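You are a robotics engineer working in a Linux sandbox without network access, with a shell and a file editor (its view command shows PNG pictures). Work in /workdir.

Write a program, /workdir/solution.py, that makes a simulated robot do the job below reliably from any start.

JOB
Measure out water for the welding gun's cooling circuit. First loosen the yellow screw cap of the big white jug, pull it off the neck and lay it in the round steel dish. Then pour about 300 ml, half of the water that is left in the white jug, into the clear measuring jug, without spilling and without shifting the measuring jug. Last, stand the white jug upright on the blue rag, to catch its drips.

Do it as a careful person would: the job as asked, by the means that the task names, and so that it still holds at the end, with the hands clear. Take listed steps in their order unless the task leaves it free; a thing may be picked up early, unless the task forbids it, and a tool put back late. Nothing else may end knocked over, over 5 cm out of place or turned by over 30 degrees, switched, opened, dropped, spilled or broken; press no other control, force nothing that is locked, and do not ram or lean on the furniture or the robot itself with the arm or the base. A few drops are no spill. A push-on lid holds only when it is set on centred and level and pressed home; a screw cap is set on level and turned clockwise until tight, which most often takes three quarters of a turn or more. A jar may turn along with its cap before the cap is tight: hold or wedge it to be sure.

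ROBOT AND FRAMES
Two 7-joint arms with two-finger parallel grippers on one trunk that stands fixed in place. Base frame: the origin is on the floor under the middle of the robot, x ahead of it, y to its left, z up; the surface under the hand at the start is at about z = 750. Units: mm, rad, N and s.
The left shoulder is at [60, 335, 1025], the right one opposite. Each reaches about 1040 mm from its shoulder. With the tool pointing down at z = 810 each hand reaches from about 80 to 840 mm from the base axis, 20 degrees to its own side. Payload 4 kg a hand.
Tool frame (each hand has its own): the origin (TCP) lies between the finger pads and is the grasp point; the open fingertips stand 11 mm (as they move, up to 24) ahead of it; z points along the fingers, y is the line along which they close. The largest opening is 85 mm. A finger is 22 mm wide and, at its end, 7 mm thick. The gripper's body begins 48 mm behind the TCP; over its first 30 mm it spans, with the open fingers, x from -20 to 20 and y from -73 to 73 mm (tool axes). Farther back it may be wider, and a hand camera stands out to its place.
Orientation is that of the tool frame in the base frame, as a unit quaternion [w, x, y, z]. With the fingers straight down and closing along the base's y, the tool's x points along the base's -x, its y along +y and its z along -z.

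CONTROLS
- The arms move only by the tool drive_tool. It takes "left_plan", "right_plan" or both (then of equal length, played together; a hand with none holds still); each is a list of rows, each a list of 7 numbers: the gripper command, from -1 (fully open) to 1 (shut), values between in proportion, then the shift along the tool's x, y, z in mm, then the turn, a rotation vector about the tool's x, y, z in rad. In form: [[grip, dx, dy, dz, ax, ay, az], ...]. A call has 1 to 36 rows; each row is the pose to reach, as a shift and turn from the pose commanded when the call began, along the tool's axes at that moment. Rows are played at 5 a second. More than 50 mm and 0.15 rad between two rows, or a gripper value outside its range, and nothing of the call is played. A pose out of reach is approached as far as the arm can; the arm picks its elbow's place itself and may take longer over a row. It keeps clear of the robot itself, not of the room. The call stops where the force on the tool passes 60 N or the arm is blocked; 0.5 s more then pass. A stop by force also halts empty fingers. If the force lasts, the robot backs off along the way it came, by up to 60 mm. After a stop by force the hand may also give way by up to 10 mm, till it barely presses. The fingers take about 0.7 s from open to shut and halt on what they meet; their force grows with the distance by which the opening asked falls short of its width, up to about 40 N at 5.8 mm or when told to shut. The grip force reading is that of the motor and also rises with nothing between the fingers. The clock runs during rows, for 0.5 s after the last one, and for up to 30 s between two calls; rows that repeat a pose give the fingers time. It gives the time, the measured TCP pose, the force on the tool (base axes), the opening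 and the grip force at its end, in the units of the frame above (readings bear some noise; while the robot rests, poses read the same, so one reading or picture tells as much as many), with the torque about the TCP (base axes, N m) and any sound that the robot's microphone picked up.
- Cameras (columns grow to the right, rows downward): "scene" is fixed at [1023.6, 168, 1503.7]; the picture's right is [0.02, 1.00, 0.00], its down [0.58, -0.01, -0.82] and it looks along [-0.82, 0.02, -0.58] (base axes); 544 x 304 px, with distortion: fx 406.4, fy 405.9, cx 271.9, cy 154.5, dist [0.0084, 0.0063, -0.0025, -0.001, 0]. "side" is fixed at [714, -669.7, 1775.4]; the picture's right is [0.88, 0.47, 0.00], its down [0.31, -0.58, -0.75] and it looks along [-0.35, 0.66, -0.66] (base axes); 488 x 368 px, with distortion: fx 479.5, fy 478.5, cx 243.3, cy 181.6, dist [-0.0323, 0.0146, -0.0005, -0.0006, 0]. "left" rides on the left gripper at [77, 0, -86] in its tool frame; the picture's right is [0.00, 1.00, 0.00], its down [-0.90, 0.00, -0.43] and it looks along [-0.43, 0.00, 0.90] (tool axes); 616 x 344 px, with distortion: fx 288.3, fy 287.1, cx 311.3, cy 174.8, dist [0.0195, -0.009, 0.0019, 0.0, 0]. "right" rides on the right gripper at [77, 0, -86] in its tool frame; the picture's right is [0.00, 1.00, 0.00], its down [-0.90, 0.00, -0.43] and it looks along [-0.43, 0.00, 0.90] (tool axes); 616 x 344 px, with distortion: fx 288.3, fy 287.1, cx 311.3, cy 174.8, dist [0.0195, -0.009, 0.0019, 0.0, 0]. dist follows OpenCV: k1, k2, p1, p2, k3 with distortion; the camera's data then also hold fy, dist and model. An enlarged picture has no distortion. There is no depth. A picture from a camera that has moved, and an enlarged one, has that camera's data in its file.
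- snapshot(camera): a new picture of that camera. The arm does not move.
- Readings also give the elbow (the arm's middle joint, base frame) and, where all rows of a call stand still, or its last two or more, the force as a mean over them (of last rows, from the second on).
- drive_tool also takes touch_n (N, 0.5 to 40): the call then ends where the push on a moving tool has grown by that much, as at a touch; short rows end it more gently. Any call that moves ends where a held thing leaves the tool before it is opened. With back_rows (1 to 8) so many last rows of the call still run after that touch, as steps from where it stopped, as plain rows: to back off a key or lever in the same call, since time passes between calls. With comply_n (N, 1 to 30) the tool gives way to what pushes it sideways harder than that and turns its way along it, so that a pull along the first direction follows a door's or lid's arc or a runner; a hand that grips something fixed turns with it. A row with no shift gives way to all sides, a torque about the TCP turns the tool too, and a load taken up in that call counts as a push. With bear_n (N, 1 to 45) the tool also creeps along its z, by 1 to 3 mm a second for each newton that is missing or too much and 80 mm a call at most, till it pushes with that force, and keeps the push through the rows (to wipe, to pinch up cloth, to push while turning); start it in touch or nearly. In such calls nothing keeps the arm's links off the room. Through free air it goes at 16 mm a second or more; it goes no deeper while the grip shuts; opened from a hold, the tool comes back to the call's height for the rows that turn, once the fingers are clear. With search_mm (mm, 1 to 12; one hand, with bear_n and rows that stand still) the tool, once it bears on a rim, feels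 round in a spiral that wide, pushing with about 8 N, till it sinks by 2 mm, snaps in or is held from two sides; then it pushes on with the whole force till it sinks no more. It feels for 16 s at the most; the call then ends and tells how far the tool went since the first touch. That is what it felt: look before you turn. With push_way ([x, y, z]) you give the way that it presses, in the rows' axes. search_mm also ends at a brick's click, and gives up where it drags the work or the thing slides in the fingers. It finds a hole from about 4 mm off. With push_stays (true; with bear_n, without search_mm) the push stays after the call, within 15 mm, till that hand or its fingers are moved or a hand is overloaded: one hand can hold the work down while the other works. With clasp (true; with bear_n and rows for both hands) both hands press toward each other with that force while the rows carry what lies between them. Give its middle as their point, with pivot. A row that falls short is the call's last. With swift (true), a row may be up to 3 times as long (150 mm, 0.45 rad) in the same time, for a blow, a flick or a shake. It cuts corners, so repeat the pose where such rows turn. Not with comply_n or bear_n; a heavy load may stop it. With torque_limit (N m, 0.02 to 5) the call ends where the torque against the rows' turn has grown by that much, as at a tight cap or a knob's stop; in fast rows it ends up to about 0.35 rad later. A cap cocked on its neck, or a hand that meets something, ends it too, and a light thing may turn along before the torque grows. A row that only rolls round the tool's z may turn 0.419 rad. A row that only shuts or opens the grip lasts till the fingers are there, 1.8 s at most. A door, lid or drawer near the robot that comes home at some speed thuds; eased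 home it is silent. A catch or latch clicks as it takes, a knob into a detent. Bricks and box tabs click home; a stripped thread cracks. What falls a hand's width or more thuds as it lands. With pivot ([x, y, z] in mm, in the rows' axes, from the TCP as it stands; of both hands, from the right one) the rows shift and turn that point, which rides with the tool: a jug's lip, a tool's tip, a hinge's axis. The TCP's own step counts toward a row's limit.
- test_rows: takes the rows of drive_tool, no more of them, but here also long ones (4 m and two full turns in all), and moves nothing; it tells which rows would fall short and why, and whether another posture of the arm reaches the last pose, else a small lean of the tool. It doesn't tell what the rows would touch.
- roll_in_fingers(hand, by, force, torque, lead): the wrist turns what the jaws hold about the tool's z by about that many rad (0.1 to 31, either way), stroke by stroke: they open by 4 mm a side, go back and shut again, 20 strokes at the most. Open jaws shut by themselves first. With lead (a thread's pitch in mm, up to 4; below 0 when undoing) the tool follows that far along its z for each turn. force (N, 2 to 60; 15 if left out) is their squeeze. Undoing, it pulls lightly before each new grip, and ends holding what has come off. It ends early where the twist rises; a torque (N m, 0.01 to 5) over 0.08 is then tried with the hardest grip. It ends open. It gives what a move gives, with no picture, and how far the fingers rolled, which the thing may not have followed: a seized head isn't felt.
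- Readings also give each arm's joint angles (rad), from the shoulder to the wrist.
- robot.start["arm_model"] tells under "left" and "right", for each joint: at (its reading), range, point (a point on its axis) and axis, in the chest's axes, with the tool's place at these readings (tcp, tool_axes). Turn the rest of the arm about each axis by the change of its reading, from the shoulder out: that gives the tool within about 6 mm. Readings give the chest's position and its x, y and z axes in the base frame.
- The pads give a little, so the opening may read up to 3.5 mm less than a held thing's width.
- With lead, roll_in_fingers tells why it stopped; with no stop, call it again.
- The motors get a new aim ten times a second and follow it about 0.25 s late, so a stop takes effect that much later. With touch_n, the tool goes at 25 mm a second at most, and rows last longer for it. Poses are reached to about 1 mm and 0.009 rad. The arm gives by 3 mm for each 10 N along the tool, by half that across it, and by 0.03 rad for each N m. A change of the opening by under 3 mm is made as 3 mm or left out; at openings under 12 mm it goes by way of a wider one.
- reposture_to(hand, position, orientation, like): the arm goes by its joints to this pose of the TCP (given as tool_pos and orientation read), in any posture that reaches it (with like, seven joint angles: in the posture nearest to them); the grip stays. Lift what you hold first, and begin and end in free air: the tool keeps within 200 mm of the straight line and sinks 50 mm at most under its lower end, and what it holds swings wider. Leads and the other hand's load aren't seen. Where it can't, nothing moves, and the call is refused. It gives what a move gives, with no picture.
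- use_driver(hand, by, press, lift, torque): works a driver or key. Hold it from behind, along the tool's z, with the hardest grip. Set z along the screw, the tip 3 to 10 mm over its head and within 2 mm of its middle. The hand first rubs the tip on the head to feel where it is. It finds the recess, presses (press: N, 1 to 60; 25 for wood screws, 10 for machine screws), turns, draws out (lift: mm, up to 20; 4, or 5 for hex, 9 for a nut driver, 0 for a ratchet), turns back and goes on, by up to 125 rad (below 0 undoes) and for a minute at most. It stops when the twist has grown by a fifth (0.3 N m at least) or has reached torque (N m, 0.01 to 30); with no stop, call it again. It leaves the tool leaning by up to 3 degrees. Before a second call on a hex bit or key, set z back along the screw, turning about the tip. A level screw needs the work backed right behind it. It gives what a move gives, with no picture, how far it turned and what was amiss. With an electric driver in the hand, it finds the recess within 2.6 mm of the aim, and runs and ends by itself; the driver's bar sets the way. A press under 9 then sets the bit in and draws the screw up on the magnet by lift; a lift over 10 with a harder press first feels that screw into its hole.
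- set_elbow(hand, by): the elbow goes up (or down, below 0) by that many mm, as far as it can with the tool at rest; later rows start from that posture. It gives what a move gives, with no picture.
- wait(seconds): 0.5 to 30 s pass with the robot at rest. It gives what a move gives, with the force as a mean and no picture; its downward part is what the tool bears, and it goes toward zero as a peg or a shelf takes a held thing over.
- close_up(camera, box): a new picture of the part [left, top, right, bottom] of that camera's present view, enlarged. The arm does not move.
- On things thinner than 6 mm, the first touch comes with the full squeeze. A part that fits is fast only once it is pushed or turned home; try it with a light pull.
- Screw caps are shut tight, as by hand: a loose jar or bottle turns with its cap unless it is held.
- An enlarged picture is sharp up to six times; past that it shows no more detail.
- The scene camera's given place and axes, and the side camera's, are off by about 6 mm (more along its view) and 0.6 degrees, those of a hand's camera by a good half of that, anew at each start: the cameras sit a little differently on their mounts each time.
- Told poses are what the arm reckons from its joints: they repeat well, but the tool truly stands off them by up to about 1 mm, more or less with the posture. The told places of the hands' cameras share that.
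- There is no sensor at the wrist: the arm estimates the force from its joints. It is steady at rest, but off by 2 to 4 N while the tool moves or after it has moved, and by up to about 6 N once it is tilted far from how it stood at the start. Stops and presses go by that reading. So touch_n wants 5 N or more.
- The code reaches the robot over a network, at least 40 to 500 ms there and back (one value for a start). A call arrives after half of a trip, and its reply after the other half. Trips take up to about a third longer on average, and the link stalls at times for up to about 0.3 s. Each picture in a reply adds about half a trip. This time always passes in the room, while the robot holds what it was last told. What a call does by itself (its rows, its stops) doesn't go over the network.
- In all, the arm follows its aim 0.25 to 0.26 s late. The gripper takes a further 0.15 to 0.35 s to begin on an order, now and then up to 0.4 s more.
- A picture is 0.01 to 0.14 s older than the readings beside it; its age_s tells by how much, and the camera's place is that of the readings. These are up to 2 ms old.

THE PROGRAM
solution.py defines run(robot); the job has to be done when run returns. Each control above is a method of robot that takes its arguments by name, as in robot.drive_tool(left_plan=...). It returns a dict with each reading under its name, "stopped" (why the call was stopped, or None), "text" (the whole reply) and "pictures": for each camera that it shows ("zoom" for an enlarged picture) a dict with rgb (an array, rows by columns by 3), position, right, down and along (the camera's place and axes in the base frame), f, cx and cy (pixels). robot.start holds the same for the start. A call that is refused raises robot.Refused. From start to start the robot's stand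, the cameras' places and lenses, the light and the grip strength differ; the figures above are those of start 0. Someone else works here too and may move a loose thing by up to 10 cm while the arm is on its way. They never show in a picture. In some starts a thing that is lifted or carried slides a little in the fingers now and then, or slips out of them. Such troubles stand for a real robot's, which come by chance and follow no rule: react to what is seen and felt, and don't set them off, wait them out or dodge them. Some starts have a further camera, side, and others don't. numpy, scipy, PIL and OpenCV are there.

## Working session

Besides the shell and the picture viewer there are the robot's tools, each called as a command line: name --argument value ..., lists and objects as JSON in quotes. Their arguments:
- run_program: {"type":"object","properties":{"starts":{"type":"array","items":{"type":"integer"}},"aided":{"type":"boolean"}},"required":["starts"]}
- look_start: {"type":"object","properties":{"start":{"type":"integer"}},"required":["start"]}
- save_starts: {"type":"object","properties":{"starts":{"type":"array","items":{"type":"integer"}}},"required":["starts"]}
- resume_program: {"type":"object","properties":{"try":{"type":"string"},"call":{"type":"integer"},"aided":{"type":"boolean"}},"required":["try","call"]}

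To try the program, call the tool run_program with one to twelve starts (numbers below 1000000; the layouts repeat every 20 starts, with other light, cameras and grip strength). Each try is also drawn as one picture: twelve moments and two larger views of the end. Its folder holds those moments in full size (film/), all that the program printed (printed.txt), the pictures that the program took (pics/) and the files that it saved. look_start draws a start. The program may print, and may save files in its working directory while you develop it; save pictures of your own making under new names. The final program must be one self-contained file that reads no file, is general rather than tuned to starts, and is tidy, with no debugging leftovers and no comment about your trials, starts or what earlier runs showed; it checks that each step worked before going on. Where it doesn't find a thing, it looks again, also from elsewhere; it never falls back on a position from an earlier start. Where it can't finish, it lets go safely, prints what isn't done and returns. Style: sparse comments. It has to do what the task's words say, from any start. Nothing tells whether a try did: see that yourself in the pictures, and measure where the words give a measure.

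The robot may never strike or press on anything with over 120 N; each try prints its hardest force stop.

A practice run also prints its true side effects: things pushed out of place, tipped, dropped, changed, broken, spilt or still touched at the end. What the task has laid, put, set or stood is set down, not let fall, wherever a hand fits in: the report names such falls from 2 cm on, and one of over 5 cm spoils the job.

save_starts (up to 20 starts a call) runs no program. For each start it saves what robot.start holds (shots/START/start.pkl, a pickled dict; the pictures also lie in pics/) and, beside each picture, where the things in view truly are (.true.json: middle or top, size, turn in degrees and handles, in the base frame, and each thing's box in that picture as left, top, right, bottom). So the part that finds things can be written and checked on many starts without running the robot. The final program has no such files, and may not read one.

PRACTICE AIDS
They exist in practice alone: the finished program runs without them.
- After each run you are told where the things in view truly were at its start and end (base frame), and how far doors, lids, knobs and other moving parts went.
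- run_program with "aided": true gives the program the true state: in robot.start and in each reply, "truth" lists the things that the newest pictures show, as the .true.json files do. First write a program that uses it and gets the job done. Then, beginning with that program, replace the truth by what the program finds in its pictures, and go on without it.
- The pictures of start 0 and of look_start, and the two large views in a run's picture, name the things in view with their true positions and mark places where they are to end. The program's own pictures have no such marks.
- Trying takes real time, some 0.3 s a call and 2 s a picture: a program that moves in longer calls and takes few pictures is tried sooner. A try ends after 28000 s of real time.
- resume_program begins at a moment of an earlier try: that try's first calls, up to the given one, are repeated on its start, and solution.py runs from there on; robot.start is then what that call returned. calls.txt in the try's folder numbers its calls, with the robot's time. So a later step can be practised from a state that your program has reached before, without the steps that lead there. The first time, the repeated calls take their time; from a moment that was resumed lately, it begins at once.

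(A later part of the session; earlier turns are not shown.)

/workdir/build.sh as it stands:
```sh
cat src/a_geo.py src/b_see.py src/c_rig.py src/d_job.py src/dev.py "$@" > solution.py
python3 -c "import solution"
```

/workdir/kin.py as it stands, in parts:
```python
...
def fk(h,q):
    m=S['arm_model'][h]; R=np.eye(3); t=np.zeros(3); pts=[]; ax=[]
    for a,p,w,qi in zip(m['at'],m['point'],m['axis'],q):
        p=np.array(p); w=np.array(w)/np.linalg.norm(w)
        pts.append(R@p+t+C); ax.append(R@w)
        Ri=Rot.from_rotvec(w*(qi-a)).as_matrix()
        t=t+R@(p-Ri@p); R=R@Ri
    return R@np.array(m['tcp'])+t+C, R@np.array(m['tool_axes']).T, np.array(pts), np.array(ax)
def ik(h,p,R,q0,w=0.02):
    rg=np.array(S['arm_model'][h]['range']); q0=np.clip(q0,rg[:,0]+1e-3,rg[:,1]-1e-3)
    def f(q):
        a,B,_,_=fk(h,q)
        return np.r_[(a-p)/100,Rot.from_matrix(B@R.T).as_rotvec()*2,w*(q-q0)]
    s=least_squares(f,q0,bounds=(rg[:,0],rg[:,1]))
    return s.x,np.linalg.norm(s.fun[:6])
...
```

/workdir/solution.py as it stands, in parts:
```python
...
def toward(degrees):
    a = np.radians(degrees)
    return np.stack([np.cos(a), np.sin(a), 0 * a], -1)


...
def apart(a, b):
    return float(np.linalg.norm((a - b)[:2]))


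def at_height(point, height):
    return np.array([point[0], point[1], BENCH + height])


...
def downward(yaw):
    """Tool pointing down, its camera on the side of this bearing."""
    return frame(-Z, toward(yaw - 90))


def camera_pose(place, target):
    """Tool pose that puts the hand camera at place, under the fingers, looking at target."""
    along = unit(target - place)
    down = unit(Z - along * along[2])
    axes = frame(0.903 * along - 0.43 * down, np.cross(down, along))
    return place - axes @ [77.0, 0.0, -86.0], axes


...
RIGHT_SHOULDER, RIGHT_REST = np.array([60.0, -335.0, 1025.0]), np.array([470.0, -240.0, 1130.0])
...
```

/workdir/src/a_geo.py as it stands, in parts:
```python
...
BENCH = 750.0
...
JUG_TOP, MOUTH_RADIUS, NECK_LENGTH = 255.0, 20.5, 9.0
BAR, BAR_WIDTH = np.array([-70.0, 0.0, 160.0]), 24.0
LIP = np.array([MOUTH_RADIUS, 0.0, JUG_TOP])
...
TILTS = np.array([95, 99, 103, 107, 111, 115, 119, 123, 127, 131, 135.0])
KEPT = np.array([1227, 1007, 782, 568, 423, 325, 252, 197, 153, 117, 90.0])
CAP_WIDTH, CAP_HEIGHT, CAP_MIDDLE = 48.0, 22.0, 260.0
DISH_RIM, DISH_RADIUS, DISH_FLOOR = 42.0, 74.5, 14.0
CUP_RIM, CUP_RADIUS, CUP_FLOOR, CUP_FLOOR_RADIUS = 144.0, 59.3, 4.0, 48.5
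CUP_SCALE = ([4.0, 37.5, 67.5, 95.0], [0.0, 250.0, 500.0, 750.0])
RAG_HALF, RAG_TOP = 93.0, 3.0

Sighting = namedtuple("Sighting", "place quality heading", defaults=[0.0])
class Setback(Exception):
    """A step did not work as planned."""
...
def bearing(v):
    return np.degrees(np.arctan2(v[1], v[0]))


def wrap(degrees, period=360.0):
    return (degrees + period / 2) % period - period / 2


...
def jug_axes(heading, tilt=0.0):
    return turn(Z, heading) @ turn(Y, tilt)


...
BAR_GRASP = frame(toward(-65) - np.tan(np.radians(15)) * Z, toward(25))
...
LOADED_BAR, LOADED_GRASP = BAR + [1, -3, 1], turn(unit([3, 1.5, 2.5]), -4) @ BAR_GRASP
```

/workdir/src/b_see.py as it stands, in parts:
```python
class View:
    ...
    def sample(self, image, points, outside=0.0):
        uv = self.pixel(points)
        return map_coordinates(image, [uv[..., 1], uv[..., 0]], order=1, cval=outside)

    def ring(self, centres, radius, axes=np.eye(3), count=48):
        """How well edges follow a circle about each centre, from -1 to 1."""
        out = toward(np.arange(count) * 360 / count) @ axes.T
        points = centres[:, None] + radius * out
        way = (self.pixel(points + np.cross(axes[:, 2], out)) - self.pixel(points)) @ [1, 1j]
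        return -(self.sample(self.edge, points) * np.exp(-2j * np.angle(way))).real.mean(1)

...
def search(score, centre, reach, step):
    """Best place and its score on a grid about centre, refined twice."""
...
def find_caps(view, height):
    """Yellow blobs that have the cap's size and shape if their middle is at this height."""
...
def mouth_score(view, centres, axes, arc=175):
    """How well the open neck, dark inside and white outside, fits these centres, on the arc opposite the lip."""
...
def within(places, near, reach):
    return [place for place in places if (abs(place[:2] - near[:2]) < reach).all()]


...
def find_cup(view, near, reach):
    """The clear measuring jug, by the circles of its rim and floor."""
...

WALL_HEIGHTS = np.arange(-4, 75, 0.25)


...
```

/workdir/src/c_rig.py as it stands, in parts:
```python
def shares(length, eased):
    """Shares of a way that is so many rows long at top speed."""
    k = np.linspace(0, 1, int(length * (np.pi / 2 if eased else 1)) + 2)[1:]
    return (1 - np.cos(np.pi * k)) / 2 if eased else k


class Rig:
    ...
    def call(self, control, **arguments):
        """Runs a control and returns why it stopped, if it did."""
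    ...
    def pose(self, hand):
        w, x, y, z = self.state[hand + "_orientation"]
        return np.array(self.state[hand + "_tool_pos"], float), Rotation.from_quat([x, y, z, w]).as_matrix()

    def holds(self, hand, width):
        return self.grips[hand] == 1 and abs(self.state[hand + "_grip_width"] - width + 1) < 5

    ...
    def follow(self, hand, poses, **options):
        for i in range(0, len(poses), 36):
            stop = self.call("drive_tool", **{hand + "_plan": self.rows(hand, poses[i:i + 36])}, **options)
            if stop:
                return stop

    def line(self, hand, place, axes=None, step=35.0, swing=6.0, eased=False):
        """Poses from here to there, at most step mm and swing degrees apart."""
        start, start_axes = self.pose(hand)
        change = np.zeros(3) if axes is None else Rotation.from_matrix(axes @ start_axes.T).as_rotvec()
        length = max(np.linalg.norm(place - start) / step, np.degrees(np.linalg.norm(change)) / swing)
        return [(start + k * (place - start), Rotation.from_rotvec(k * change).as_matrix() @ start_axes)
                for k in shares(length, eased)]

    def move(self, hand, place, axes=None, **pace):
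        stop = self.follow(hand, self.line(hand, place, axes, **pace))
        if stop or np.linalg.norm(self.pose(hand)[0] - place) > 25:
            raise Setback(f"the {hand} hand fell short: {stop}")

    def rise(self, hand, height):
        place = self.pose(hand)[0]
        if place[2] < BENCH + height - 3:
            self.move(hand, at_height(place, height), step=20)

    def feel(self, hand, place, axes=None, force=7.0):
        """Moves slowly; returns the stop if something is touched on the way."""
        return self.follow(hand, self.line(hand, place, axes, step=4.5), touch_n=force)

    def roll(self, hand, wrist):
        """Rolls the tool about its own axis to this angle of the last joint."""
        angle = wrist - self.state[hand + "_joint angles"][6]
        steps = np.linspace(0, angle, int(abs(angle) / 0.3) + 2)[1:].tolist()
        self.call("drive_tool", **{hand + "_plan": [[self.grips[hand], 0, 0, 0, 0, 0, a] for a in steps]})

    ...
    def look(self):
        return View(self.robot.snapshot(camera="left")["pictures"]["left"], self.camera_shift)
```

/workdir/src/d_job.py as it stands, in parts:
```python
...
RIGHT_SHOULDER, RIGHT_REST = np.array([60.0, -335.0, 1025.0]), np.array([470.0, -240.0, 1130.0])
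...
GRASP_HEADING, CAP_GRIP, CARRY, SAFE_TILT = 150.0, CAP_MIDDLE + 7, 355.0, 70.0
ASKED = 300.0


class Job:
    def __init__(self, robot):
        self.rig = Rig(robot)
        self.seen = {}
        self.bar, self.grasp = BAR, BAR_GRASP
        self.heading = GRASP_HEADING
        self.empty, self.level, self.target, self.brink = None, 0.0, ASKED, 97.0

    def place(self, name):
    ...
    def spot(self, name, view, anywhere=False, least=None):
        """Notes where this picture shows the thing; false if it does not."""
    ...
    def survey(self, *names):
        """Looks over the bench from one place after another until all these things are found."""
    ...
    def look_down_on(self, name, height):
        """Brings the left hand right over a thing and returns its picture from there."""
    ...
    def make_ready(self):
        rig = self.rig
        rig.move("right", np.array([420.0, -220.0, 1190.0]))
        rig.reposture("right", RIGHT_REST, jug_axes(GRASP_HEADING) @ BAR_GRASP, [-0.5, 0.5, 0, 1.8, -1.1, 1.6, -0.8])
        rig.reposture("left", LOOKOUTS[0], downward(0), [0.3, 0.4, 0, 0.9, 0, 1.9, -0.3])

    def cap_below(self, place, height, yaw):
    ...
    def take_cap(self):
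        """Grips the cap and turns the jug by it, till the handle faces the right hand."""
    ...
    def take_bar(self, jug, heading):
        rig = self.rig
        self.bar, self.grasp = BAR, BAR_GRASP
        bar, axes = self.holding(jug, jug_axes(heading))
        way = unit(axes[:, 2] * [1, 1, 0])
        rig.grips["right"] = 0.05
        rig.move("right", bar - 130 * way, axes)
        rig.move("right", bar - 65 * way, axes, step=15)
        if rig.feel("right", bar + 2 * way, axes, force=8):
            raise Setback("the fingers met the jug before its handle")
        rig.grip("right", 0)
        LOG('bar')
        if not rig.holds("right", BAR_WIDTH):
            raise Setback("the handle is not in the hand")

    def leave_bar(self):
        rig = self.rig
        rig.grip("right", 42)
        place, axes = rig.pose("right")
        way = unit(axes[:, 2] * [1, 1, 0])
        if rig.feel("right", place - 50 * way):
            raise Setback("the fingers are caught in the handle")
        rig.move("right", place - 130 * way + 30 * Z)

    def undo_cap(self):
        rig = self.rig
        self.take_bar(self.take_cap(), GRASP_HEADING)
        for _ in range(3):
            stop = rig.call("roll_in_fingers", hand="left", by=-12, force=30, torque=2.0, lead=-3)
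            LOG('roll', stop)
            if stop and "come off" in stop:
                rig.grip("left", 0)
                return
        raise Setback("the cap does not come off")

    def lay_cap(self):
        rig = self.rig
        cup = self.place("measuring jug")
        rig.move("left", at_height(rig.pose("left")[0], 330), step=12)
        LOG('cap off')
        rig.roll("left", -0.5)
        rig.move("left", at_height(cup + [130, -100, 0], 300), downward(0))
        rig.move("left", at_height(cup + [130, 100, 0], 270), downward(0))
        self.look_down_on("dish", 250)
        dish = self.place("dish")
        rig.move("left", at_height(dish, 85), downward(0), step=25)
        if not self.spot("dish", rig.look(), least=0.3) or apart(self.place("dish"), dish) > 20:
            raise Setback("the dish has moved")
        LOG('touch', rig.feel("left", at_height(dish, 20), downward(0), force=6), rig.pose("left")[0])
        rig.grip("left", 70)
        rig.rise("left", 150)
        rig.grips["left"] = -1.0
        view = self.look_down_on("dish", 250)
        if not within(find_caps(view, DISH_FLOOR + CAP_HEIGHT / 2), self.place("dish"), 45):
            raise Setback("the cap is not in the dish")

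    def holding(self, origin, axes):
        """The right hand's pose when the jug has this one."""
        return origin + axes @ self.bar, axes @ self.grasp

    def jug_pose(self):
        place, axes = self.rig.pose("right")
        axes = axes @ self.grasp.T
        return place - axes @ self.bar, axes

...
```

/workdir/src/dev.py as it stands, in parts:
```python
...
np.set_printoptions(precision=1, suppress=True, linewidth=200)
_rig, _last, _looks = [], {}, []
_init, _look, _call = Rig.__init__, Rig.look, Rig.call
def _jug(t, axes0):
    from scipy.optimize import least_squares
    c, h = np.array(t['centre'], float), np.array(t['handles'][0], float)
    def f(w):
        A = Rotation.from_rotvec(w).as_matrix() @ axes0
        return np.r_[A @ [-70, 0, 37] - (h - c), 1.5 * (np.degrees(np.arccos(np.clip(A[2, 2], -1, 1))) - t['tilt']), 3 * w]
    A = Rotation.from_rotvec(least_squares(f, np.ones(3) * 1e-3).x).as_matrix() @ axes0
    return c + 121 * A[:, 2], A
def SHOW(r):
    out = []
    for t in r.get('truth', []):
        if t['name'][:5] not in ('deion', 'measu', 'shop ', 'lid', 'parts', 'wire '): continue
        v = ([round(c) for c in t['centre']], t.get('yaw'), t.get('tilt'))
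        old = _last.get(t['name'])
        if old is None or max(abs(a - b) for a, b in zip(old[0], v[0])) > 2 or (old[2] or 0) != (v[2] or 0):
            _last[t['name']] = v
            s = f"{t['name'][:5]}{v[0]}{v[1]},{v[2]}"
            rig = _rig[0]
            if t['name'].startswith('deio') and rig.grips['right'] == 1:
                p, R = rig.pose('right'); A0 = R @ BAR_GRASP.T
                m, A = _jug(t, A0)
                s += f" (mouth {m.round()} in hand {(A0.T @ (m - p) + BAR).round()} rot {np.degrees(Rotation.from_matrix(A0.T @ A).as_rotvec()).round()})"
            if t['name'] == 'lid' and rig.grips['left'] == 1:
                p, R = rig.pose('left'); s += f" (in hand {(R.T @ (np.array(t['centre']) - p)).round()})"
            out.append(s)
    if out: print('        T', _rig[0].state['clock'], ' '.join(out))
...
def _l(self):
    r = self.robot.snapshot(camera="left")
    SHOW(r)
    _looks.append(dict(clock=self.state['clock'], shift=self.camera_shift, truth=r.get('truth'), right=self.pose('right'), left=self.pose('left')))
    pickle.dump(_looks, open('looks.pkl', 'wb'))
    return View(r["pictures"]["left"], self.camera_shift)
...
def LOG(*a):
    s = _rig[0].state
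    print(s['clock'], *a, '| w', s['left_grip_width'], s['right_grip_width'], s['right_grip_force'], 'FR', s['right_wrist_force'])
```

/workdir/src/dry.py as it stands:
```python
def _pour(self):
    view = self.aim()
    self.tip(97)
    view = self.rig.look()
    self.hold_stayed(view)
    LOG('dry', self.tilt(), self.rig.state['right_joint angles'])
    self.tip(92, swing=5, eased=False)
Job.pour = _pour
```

```bash
cd /workdir; cat > k5.py <<'E'
import kin
from solution import *
np.set_printoptions(precision=2,suppress=True,linewidth=170)
def path(h,q,poses):
    worst=0
    for (p0,A0),(p1,A1) in zip(poses,poses[1:]):
        w=Rotation.from_matrix(A1@A0.T).as_rotvec()
        for k in np.linspace(0,1,7)[1:]:
            q,e=kin.ik(h,p0+k*(p1-p0),Rotation.from_rotvec(k*w).as_matrix()@A0,q); worst=max(worst,e)
        pts=kin.fk(h,q)[2]
        print('   ',q,'err %.3f'%worst,'tcp',p1.round(),'wrist',pts[5].round(),'elbow',pts[3].round())
    return q
for cup in ([380,380],[430,380],[430,430],[330,380],[500,490]):
    cup=at_height(cup,0); H=np.clip(160-0.26*(apart(cup,RIGHT_SHOULDER)-785),135,165); print(cup,H)
    q,_=kin.ik('left',at_height(cup,330),downward(0),np.array([0.3,0.4,0,0.9,0,1.9,-0.3]))
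    A=camera_pose(cup+320*toward(H-38)+250*Z,cup+150*Z); B=camera_pose(cup+190*toward(H-38)+430*Z,cup+190*Z)
    path('left',q,[(at_height(cup,330),downward(0)),A,B,A])
E
python3 k5.py
```

```text
[380. 380. 750.] 160.43102838183722
    [-0.83  0.52  0.78  1.83 -0.69  1.76 -0.29] err 0.000 tcp [270. 553. 998.] wrist [ 148.  744. 1208.] elbow [ 199.  491. 1388.]
    [-0.18 -0.05  0.48  1.71 -0.2   1.5  -1.46] err 0.000 tcp [ 329.  461. 1113.] wrist [ 292.  519. 1415.] elbow [  40.  333. 1445.]
    [-0.89  0.5   0.68  1.83 -0.67  1.72 -0.33] err 0.000 tcp [270. 553. 998.] wrist [ 148.  744. 1208.] elbow [ 183.  492. 1393.]
[430. 380. 750.] 154.78385155463997
    [-0.79  0.58  0.62  1.67 -0.75  1.76 -0.43] err 0.000 tcp [338. 563. 998.] wrist [ 235.  765. 1208.] elbow [ 220.  499. 1375.]
    [-0.13  0.1   0.52  1.57 -0.27  1.53 -1.37] err 0.000 tcp [ 387.  465. 1113.] wrist [ 356.  527. 1415.] elbow [ 103.  342. 1443.]
    [-0.82  0.57  0.57  1.67 -0.74  1.74 -0.45] err 0.000 tcp [338. 563. 998.] wrist [ 235.  765. 1208.] elbow [ 212.  502. 1378.]
[430. 430. 750.] 143.15736038509905
    [-0.84  0.79  0.53  1.24 -0.75  1.97 -0.46] err 0.000 tcp [377. 627. 998.] wrist [ 317.  847. 1208.] elbow [ 255.  559. 1319.]
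    [-0.23  0.27  0.61  1.4  -0.34  1.65 -1.01] err 0.000 tcp [ 405.  522. 1113.] wrist [ 387.  589. 1415.] elbow [ 170.  362. 1430.]
    [-0.86  0.78  0.5   1.23 -0.74  1.95 -0.48] err 0.000 tcp [377. 627. 998.] wrist [ 317.  847. 1208.] elbow [ 251.  560. 1321.]
[330. 380. 750.] 165.0
    [-0.89  0.5   0.93  1.93 -0.61  1.77 -0.14] err 0.000 tcp [207. 543. 998.] wrist [  70.  725. 1208.] elbow [ 184.  496. 1391.]
    [-0.3  -0.18  0.41  1.82 -0.15  1.51 -1.5 ] err 0.000 tcp [ 272.  456. 1113.] wrist [ 231.  512. 1415.] elbow [ -12.  314. 1439.]
    [-0.99  0.46  0.78  1.92 -0.59  1.72 -0.21] err 0.000 tcp [207. 543. 998.] wrist [  70.  725. 1208.] elbow [ 159.  492. 1401.]
[500. 490. 750.] 135.0
    [-1.15  1.18 -0.81  0.48  0.02  2.04 -1.1 ] err 0.106 tcp [475. 693. 998.] wrist [ 434.  908. 1210.] elbow [ 212.  685. 1191.]
    [-0.98  0.64 -0.76  0.91  0.2   1.78 -1.33] err 0.106 tcp [ 488.  585. 1113.] wrist [ 480.  654. 1415.] elbow [ 191.  539. 1366.]
    [-1.15  1.18 -0.82  0.48  0.03  2.04 -1.1 ] err 0.106 tcp [475. 693. 998.] wrist [ 434.  908. 1210.] elbow [ 212.  686. 1191.]
```

```bash
cd /workdir; cp -r src src_v2; python3 - <<'E'
import re
s=open('src/b_see.py').read()
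s=s[:s.index('WALL_HEIGHTS = ')].rstrip()+'''


def far_wall(view, cup):
    """The redness of the bench as seen through four strips of the measuring jug's far wall, by height."""
    strips = np.array([-36, -12, 12, 36])[:, None] + np.arange(-11, 12, 1.5)
    out = toward(bearing(cup - view.place) + strips)
    radii = np.interp(WALL_HEIGHTS, [CUP_FLOOR, CUP_RIM], [CUP_FLOOR_RADIUS, CUP_RADIUS - 1])
    return view.sample(view.red, cup + np.multiply.outer(radii, out) + WALL_HEIGHTS[:, None, None, None] * Z)


def read_level(wall, empty):
    """The water in ml, by how high it pales the wall; None if no waterline is plain."""
    weight = np.clip(empty - 0.05, 0, 0.1)
    paler = (weight * np.clip(1 - wall / np.maximum(empty, 0.05), -0.2, 1.2)).sum(2) / (weight.sum(2) + 0.05)
    steps = np.array([np.convolve(strip, np.repeat([-1, 0, 1], [14, 3, 14]) / 14, "valid") for strip in paler.T])
    heights = WALL_HEIGHTS[steps.argmax(1) + 15][steps.max(1) > 0.16]
    LOG('strips', WALL_HEIGHTS[steps.argmax(1) + 15], (100 * steps.max(1)).round())
    agreeing = heights[(abs(heights[:, None] - heights) < 6).sum(1) > 1]
    return float(np.interp(np.median(agreeing), *CUP_SCALE)) if len(agreeing) >= 3 else None
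'''
open('src/b_see.py','w').write(s)
s=open('src/a_geo.py').read()
s=s.replace('RAG_HALF, RAG_TOP','WALL_HEIGHTS = np.arange(-4, 75, 0.25)\nRAG_HALF, RAG_TOP')
open('src/a_geo.py','w').write(s)

s=open('src/d_job.py').read()
head=s[:s.index('    def undo_cap(self):')]
head=head.replace('''ASKED = 300.0
''','''ASKED, FLOW = 300.0, 26.0
''').replace('''        self.heading = GRASP_HEADING
''','''        self.heading = GRASP_HEADING
        self.uncapped = self.at_bar = self.aloft = False
''').replace('''        rig.move("right", bar - 65 * way, axes, step=15)
''','''        rig.move("right", bar - 65 * way, axes, step=15)
        self.at_bar = True
''').replace('''        rig.move("right", place - 130 * way + 30 * Z)
''','''        self.at_bar = False
        rig.move("right", place - 130 * way + 30 * Z)
''').replace('''        rig = self.rig
        self.bar, self.grasp = BAR, BAR_GRASP
        bar, axes''','''        rig = self.rig
        if abs(wrap(heading - GRASP_HEADING - 10)) > 50:
            raise Setback("the handle is turned out of reach")
        self.bar, self.grasp = BAR, BAR_GRASP
        bar, axes''').replace('''            raise Setback("the handle is not in the hand")
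''','''            raise Setback("the handle is not in the hand")
        self.seen["open jug"] = Sighting(jug, 1.0, heading)
''')
tail='''    def undo_cap(self):
        rig = self.rig
        self.take_bar(self.take_cap(), GRASP_HEADING)
        for _ in range(3):
            stop = rig.call("roll_in_fingers", hand="left", by=-12, force=30, torque=2.0, lead=-3)
            LOG('roll', stop)
            if stop and "come off" in stop:
                self.uncapped = True
                rig.grip("left", 0)
                return
        raise Setback("the cap does not come off")

    def cap_in_dish(self):
        view = self.look_down_on("dish", 250)
        return bool(within(find_caps(view, DISH_FLOOR + CAP_HEIGHT / 2), self.place("dish"), 45))

    def fetch_cap(self):
        """Picks the cap up again, from the neck or from the bench."""
        rig, jug = self.rig, self.place("open jug")
        rig.rise("left", 340)
        rig.move("left", at_height(jug, 340), downward(0))
        on_neck = within(find_caps(rig.look(), CAP_MIDDLE), jug, 25)
        if on_neck:
            cap, grip, yaw = on_neck[0], CAP_GRIP, 0
        else:
            self.survey("cap")
            self.look_down_on("cap", 300)
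            cap, grip = self.place("cap"), CAP_HEIGHT / 2 + 7
            tall = min(jug, self.place("measuring jug"), key=lambda place: apart(place, cap))
            yaw = np.clip(wrap(bearing(cap - tall)), -120, 120)
            rig.move("left", at_height(cap, 300), downward(yaw))
            rig.feel("left", at_height(cap, 70), downward(yaw))
            if not self.spot("cap", rig.look()) or apart(self.place("cap"), cap) > 20:
                raise Setback("the cap has moved")
            cap = self.place("cap")
        rig.move("left", at_height(cap, grip + 50), downward(yaw), step=10)
        rig.feel("left", at_height(cap, grip), downward(yaw))
        rig.grip("left", 0)
        if not rig.holds("left", CAP_WIDTH, CAP_HEIGHT):
            raise Setback("the cap is not in the hand")

    def lower_cap(self, place):
        rig = self.rig
        rig.feel("left", at_height(place, 12), force=6)
        LOG('cap down', rig.pose("left")[0])
        rig.grip("left", 70)
        rig.rise("left", 150)
        rig.grips["left"] = -1.0

    def lay_cap(self):
        rig = self.rig
        if not rig.holds("left", CAP_WIDTH, CAP_HEIGHT):
            if self.cap_in_dish():
                return
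            self.fetch_cap()
        rig.move("left", at_height(rig.pose("left")[0], 330), step=12)
        LOG('cap off')
        rig.roll("left", -0.5)
        # The way to the dish leads round the measuring jug, not over it.
        cup = self.place("measuring jug")
        if rig.pose("left")[0][1] < cup[1]:
            rig.move("left", at_height(cup + [130, -100, 0], 300), downward(0))
            rig.move("left", at_height(cup + [130, 100, 0], 270), downward(0))
        self.look_down_on("dish", 250)
        dish = self.place("dish")
        rig.move("left", at_height(dish, 85), downward(0), step=25)
        if not self.spot("dish", rig.look(), least=0.3) or apart(self.place("dish"), dish) > 20:
            raise Setback("the dish has moved")
        self.lower_cap(dish)
        if not self.cap_in_dish():
            raise Setback("the cap is not in the dish")

    def holding(self, origin, axes):
        """The right hand's pose when the jug has this one."""
        return origin + axes @ self.bar, axes @ self.grasp

    def jug_pose(self):
        place, axes = self.rig.pose("right")
        axes = axes @ self.grasp.T
        return place - axes @ self.bar, axes

    def tilt(self):
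        return np.degrees(np.arccos(np.clip(self.jug_pose()[1][2, 2], -1, 1)))

    def pouring(self, tilt, margin=0.0):
        """The right hand's pose with the lip over the measuring jug, short of its middle by the stream's throw."""
        axes = jug_axes(self.heading, tilt)
        height = CUP_RIM + margin + np.interp(tilt, [70, 80, 90, 100, 115, 130], [110, 102, 90, 72, 54, 46])
        lip = at_height(self.place("measuring jug") - 30 * toward(self.heading), height)
        return self.holding(lip - axes @ LIP, axes)

    def bear(self, poses):
        rig = self.rig
        stop = rig.follow("right", poses)
        if stop or not rig.holds("right", BAR_WIDTH) or np.linalg.norm(rig.pose("right")[0] - poses[-1][0]) > 20:
            raise Setback(f"the white jug could not be carried: {stop}")

    def carry(self, place, axes=None, step=22.0, swing=4.0):
        self.bear(self.rig.line("right", place, axes, step, swing, eased=True))

    def tip(self, tilt, margin=0.0, swing=1.5, eased=True, pause=0.0):
        """Tilts the jug about its lip."""
        start = self.tilt()
        tilts = [start] * round(5 * pause) + list(start + (tilt - start) * shares(abs(tilt - start) / swing, eased))
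        self.bear([self.pouring(angle, margin) for angle in tilts])

    def watch(self, high=False):
        """Brings the left camera to where it sees the measuring jug, and the mouth over it."""
        cup = self.place("measuring jug")
        # The farther the measuring jug stands, the more the white jug points away, to spare the shoulder.
        self.heading = np.clip(160 - 0.26 * (apart(cup, RIGHT_SHOULDER) - 785), 135, 165)
        distance, aside, height, target = (200, 18, 430, 200) if high else (320, 38, 250, 150)
        camera = cup + distance * toward(self.heading - aside) + height * Z
        self.rig.move("left", *camera_pose(camera, cup + target * Z))

    def cup_stayed(self, view):
        cup = self.place("measuring jug")
        if not self.spot("measuring jug", view, least=0.3):
            raise Setback("the measuring jug is not to be seen")
        return apart(self.place("measuring jug"), cup) < 15

    def find_mouth(self, views, reach, arc=175):
        """The mouth's place in the frame that the held jug is believed to have."""
        origin, axes = self.jug_pose()
        return Sighting(*search(
            lambda places: np.mean([mouth_score(view, origin + places @ axes.T, axes, arc) for view in views], axis=0),
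            JUG_TOP * Z, reach, 3.0))

    def gauge(self, views, reach):
        """Learns from the mouth's place how the jug has slid and turned in the fingers."""
        before = self.bar, self.grasp
        for _ in range(2):
            mouth, quality, _ = self.find_mouth(views, reach)
            hinges = np.array([self.grasp[:, 1], Z])
            levers = np.cross(hinges, JUG_TOP * Z - self.bar)[:, 1]
            twist = Rotation.from_rotvec(mouth[1] / (levers @ levers) * levers @ hinges).as_matrix()
            self.bar, self.grasp = JUG_TOP * Z + twist.T @ (self.bar - mouth), twist.T @ self.grasp
            LOG('gauge', mouth - JUG_TOP * Z, quality, 'bar', self.bar)
            reach = np.minimum(reach, 9)
        if quality < 0.6 or (abs(self.bar - BAR) > [22, 22, 45]).any():
            self.bar, self.grasp = before
            raise Setback("the white jug's mouth is not to be seen")

    def hold_stayed(self, view, leeway):
        mouth, quality, _ = self.find_mouth([view], (15, 42, 0), arc=90)
        LOG('mouth', mouth - JUG_TOP * Z, quality)
        return quality < 0.65 or np.linalg.norm(mouth - JUG_TOP * Z) < leeway

    def lift_jug(self):
        if not self.at_bar:
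            self.look_down_on("open jug", 420)
            jug, _, heading = self.seen["open jug"]
            self.take_bar(jug, heading)
        start = self.rig.pose("right")[0]
        self.bar, self.grasp, self.aloft = LOADED_BAR, LOADED_GRASP, True
        self.carry(start + 25 * Z, step=9)
        LOG('lifted 25')
        self.carry(at_height(start, CARRY))
        LOG('lifted')

    def aim(self):
        """Brings the mouth over the measuring jug, and returns a picture that shows both in their places."""
        rig = self.rig
        for _ in range(5):
            if np.linalg.norm(self.pouring(self.tilt())[0] - rig.pose("right")[0]) > 40:
                if self.tilt() > SAFE_TILT + 5:
                    self.carry(rig.pose("right")[0] + 20 * Z, jug_axes(self.heading, SAFE_TILT) @ self.grasp)
                self.watch()
                self.carry(*self.pouring(SAFE_TILT, 20), step=18)
                LOG('over cup', rig.state['right_joint angles'])
                self.tip(86, 20)
            self.watch(high=True)
            views = [rig.look()]
            if not self.cup_stayed(views[0]):
                continue
            self.watch()
            views.append(rig.look())
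            self.gauge(views, (21, 45, 39))
            self.carry(*self.pouring(90), step=8, swing=1.5)
            view = rig.look()
            if self.cup_stayed(view) and self.hold_stayed(view, 10):
                return view
        raise Setback("the mouth could not be brought over the measuring jug")

    def read(self, view, floor):
        level = read_level(far_wall(view, floor), self.empty)
        if level is not None and level > self.level - 40:
            self.level = level

    def run_water(self, floor, sharp):
        """Tilts on, step by step, while watching the level, and tilts back in time; false if something moved."""
        rig, rim = self.rig, self.place("measuring jug")[None] + CUP_RIM * Z
        self.tip(self.brink, swing=2.5)
        kept, readings, pause = np.interp(self.brink, TILTS, KEPT), [], 0.0
        try:
            while kept > (KEPT[-1] if self.level else 250):
                view = rig.look()
                if view.ring(rim, CUP_RADIUS)[0] < 0.4 * sharp or not self.hold_stayed(view, 18):
                    return False
                self.read(view, floor)
                readings.append((rig.state["clock"], self.level))
                times, levels = np.transpose(readings[-4:])
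                cycle = np.ptp(times) / (len(times) - 1) if len(times) > 1 else 1.0
                rate = np.clip(np.polyfit(times, levels, 1)[0] if len(times) > 2 else 0, 1, 1.5 * FLOW)
                if 120 < self.level < 250 and len(readings) > 4:
                    self.fillings.append(self.level + np.interp(self.tilt(), TILTS, KEPT) + 35 + 2 * rate)
                    self.target = ASKED + np.clip((np.median(self.fillings) / 2 - ASKED) / 2, -45, 45)
                missing = self.target - self.level - rate * (0.45 + 0.6 * cycle)
                LOG('tilt %.1f kept %.0f level %.0f rate %.1f target %.0f missing %.0f rim %.2f' % (self.tilt(), kept, self.level, rate, self.target, missing, view.ring(rim, CUP_RADIUS)[0]), np.round(self.fillings[-1:]))
                if missing < max(rate * cycle, 5):
                    pause = np.clip(missing / rate, 0, cycle)
                    break
                kept -= 70 if kept > 850 else min(FLOW * cycle, 40, max(0.35 * missing, 12))
                self.tip(np.interp(-kept, -KEPT, TILTS), swing=3, eased=False)
        finally:
            self.brink = max(self.tilt() - 3, 97)
            self.tip(92, swing=5, eased=False, pause=pause)
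        self.read(rig.look(), floor)
        LOG('poured', self.level, 'of', self.target)
        return True

    def pour(self):
        rig, aimed = self.rig, False
        self.look_down_on("measuring jug", 330)
        if self.at_bar:
            self.watch()
        self.lift_jug()
        self.watch()
        self.carry(rig.pose("right")[0], jug_axes(self.heading, SAFE_TILT) @ self.grasp)
        LOG('tilted')
        self.cup_stayed(rig.look())
        for _ in range(5):
            if not aimed:
                view, cup = self.aim(), self.place("measuring jug")
                floor = search(lambda places: view.ring(places + CUP_FLOOR * Z, CUP_FLOOR_RADIUS), cup, (6, 6, 0), 1.5)[0]
                sharp = view.ring(cup[None] + CUP_RIM * Z, CUP_RADIUS)[0]
                LOG('floor', floor, 'rim', sharp)
                if self.empty is None:
                    self.empty = far_wall(view, floor)
            aimed = self.run_water(floor, sharp)
            if self.level > self.target - 25:
                return
            if aimed and not self.level:
                raise Setback("no water is to be seen in the measuring jug")
        raise Setback("too little water is in the measuring jug")

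    def bring_over(self, base, heading):
        """Carries the jug clear of the measuring jug and, upright, to high over this place."""
        goal, axes = self.holding(at_height(base, CARRY - BAR[2]), jug_axes(heading))
        place = self.rig.pose("right")[0]
        if self.tilt() > 45:
            way = (goal - place) * min(1, 170 / max(apart(goal, place), 1))
            self.carry(at_height(place + way, CARRY), jug_axes(self.heading, SAFE_TILT) @ self.grasp, step=30)
        self.carry(goal, axes, step=35, swing=6.5)
        LOG('upright')

    def set_down(self, base, heading):
        if not self.rig.feel("right", *self.holding(base - 40 * Z, jug_axes(heading)), force=8):
            raise Setback("the white jug found nothing to stand on")
        self.seen["open jug"], self.aloft = Sighting(at_height(self.jug_pose()[0], 0), 1.0, heading), False
        LOG('down', self.jug_pose()[0])

    def rag_seen(self, least):
        """Finds the rag from the side; returns a heading that squares the jug with it."""
        rag = self.place("rag")
        self.rig.rise("left", 300)
        self.rig.move("left", *camera_pose(rag + [0, 350, 320], rag + 40 * Z))
        if not self.spot("rag", self.rig.look(), least=least):
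            raise Setback("the rag is not to be seen")
        return np.clip(170 + wrap(self.seen["rag"].heading - 170, 90), 150, 180)

    def stand_jug(self):
        rig = self.rig
        if not self.aloft:
            self.lift_jug()
        self.bring_over(self.place("rag"), 170)
        heading = self.rag_seen(0.6)
        self.carry(*self.holding(self.place("rag") + 165 * Z, jug_axes(heading)), step=30)
        self.carry(*self.holding(self.place("rag") + 70 * Z, jug_axes(heading)), step=25)
        heading = self.rag_seen(0.25)
        rig.rise("left", 460)
        rig.move("left", at_height(self.place("rag") + [-40, 40, 0], 460), downward(0))
        self.gauge([rig.look()], (21, 45, 0))
        self.carry(*self.holding(self.place("rag") + 45 * Z, jug_axes(heading)), step=12, swing=3)
        self.set_down(self.place("rag"), heading)
        self.leave_bar()
        self.look_down_on("open jug", 420)
        if apart(self.place("open jug"), self.place("rag")) > 30:
            raise Setback("the white jug is not in the middle of the rag")

    def regroup(self):
        """Puts the jug back if it is in the air, and frees the hands of all but a loose cap."""
        rig = self.rig
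        if self.aloft and rig.holds("right", BAR_WIDTH):
            jug, _, heading = self.seen["open jug"]
            self.bring_over(jug, heading)
            self.carry(*self.holding(jug + 60 * Z, jug_axes(heading)))
            self.set_down(jug, heading)
        self.aloft = False
        if not (self.uncapped and rig.holds("left", CAP_WIDTH, CAP_HEIGHT)):
            rig.grip("left", 85)
        rig.rise("left", 340)
        if self.at_bar:
            self.leave_bar()
        rig.move("right", at_height(rig.pose("right")[0], RIGHT_REST[2] - BENCH), step=20)
        rig.move("right", RIGHT_REST, jug_axes(GRASP_HEADING) @ BAR_GRASP)

    def put_cap_away(self):
        if self.rig.holds("left", CAP_WIDTH, CAP_HEIGHT):
            self.rig.move("left", at_height(self.place("dish"), 330), downward(0))
            self.lower_cap(self.place("dish"))


def attempt(step):
    try:
        step()
        return True
    except Setback as setback:
        print("Setback:", setback)
        LOG('SETBACK', step.__name__)
        return False


def run(robot):
    job = Job(robot)
    steps = [(job.make_ready, "bringing the arms into place"), (job.undo_cap, "undoing the cap"),
             (job.lay_cap, "laying the cap in the dish"), (job.pour, "pouring the water"),
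             (job.stand_jug, "standing the white jug on the rag")]
    for done, (step, _) in enumerate(steps):
        for _ in range(4):
            if attempt(step):
                break
            if done:
                attempt(job.regroup)
        else:
            attempt(job.put_cap_away)
            print("Not done:", ", ".join(text for _, text in steps[done:]))
            return
    print(f"Done, with about {job.level:.0f} ml in the measuring jug.")
'''
head=head.replace("self.empty, self.level, self.target, self.brink = None, 0.0, ASKED, 97.0","self.empty, self.level, self.fillings, self.target, self.brink = None, 0.0, [], ASKED, 97.0")
open('src/d_job.py','w').write(head+tail)
s=open('src/c_rig.py').read()
s=s.replace('''    def holds(self, hand, width):
        return self.grips[hand] == 1 and abs(self.state[hand + "_grip_width"] - width + 1) < 5''','''    def holds(self, hand, *widths):
        return self.grips[hand] == 1 and any(abs(self.state[hand + "_grip_width"] - w + 1) < 5 for w in widths)''')
open('src/c_rig.py','w').write('\n\n'+s.rstrip()+'\n')
s=open('src/dev.py').read()
s=s.replace("1.5 * (np.degrees(np.arccos(np.clip(A[2, 2], -1, 1))) - t['tilt']), 3 * w]","1.5 * (np.degrees(np.arccos(np.clip(A[2, 2], -1, 1))) - t['tilt']), 0.4 * (A[:, 0] @ toward(t['yaw'] + 90)) / (0.006 * np.hypot(*A[:2, 0]) + 0.002), 0.5 * w]")
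s=s.replace("""in hand {(A0.T @ (m - p) + BAR).round()} rot""","""in hand {(A0.T @ (m - p) + BAR).round()} err {(jA.T @ (m - jo) - JUG_TOP * Z).round()} {np.degrees(Rotation.from_matrix(jA.T @ A).as_rotvec()).round()} rot""").replace("                m, A = _jug(t, A0)\n","                m, A = _jug(t, A0); jo, jA = _job[0].jug_pose()\n")
s=s.replace("_rig, _last, _looks = [], {}, []","_rig, _last, _looks, _job = [], {}, [], []\n_jinit = Job.__init__\ndef _j(self, robot):\n    _jinit(self, robot); _job.append(self)\nJob.__init__ = _j")
s=s.replace("left=self.pose('left')))","left=self.pose('left'), hold=(_job[0].bar, _job[0].grasp)))")
s=s.replace("""*a, '| w', s['left_grip_width'], s['right_grip_width'], s['right_grip_force'], 'FR', s['right_wrist_force'])""","""*a, '| w', s['left_grip_width'], s['right_grip_width'], s['right_grip_force'])""")
open('src/dev.py','w').write(s)
open('src/dry.py','w').write('''def _water(self, floor, sharp):
    self.tip(97)
    self.hold_stayed(self.rig.look(), 18)
    LOG('dry', self.tilt(), self.rig.state['right_joint angles'])
    self.tip(92, swing=5, eased=False)
    self.level = 300
    return True
Job.run_water = _water
''')
E
sh build.sh src/dry.py; grep -n "def cap_below" -B3 -A3 solution.py
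```

```text
453-        rig.reposture("right", RIGHT_REST, jug_axes(GRASP_HEADING) @ BAR_GRASP, [-0.5, 0.5, 0, 1.8, -1.1, 1.6, -0.8])
454-        rig.reposture("left", LOOKOUTS[0], downward(0), [0.3, 0.4, 0, 0.9, 0, 1.9, -0.3])
455-
456:    def cap_below(self, place, height, yaw):
457-        self.rig.move("left", at_height(place, height), downward(yaw), swing=8)
458-        view = self.rig.look()
459-        caps = within(find_caps(view, CAP_MIDDLE), place, 25)
```

```bash
cd /workdir; python3 - <<'E'
s=open('src/b_see.py').read()
a=s.index('def far_wall'); b=s.index('def read_level')
s=s[:a]+'''class Scale:
    """The measuring jug as it shows in pictures taken from one place."""

    def __init__(self, view, cup):
        self.floor = search(lambda places: view.ring(places + CUP_FLOOR * Z, CUP_FLOOR_RADIUS), cup, (6, 6, 0), 1.5)[0]
        self.rim = cup[None] + CUP_RIM * Z
        self.sharpness = view.ring(self.rim, CUP_RADIUS)[0]
        LOG('floor', self.floor, 'rim', self.rim, self.sharpness)

    def in_place(self, view):
        return view.ring(self.rim, CUP_RADIUS)[0] > 0.4 * self.sharpness

    def wall(self, view):
        """The redness of the bench as seen through four strips of the far wall, by height."""
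        strips = np.array([-36, -12, 12, 36])[:, None] + np.arange(-11, 12, 1.5)
        out = toward(bearing(self.floor - view.place) + strips)
        radii = np.interp(WALL_HEIGHTS, [CUP_FLOOR, CUP_RIM], [CUP_FLOOR_RADIUS, CUP_RADIUS - 1])
        return view.sample(view.red, self.floor + np.multiply.outer(radii, out) + WALL_HEIGHTS[:, None, None, None] * Z)


'''+s[b:]
open('src/b_see.py','w').write(s)
s=open('src/d_job.py').read()
def rep(a,b):
    global s
    assert s.count(a)==1,a
    s=s.replace(a,b)
rep('''    def lift_jug(self):
        if not self.at_bar:
            self.look_down_on("open jug", 420)
            jug, _, heading = self.seen["open jug"]
            self.take_bar(jug, heading)
''','''    def hold_jug(self):
        if not self.at_bar:
            self.look_down_on("open jug", 420)
            jug, _, heading = self.seen["open jug"]
            self.take_bar(jug, heading)

    def lift_jug(self):
''')
rep('''            if self.cup_stayed(view) and self.hold_stayed(view, 10):
                return view
''','''            cup, quality, _ = find_cup(view, self.place("measuring jug"), (15, 15))
            LOG('cup from the side', cup, quality)
            if quality > 0.3 and self.hold_stayed(view, 10):
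                scale = Scale(view, cup)
                if self.empty is None:
                    self.empty = scale.wall(view)
                return scale
''')
rep('''and returns a picture that shows both in their places."""''','''and checks that both are in their places."""''')
rep('''    def read(self, view, floor):
        level = read_level(far_wall(view, floor), self.empty)''','''    def read(self, view, scale):
        level = read_level(scale.wall(view), self.empty)''')
rep('def run_water(self, floor, sharp):','def run_water(self, scale):')
rep('''        rig, rim = self.rig, self.place("measuring jug")[None] + CUP_RIM * Z
''','''        rig = self.rig
''')
rep('if view.ring(rim, CUP_RADIUS)[0] < 0.4 * sharp or not self.hold_stayed(view, 18):','if not (scale.in_place(view) and self.hold_stayed(view, 18)):')
rep('self.read(view, floor)','self.read(view, scale)')
rep('view.ring(rim, CUP_RADIUS)[0]), np.round','view.ring(scale.rim, CUP_RADIUS)[0]), np.round')
rep('self.read(rig.look(), floor)','self.read(rig.look(), scale)')
a=s.index('    def pour(self):'); b=s.index('    def bring_over')
s=s[:a]+'''    def pour(self):
        rig, aimed = self.rig, False
        self.hold_jug()
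        self.look_down_on("measuring jug", 330)
        self.watch()
        self.lift_jug()
        self.carry(rig.pose("right")[0], jug_axes(self.heading, SAFE_TILT) @ self.grasp)
        LOG('tilted')
        self.cup_stayed(rig.look())
        for _ in range(5):
            if not aimed:
                scale = self.aim()
            aimed = self.run_water(scale)
            if self.level > self.target - 25:
                return
            if aimed and not self.level:
                raise Setback("no water is to be seen in the measuring jug")
        raise Setback("too little water is in the measuring jug")

'''+s[b:]
rep('''        if not self.aloft:
            self.lift_jug()
''','''        if not self.aloft:
            self.hold_jug()
            self.rag_seen(0.15)
            self.lift_jug()
''')
open('src/d_job.py','w').write(s)
s=open('src/dry.py').read().replace('floor, sharp','scale'); open('src/dry.py','w').write(s)
E
sh build.sh src/dry.py; python3 -m pyflakes solution.py 2>/dev/null
```

```text
(no output)
```

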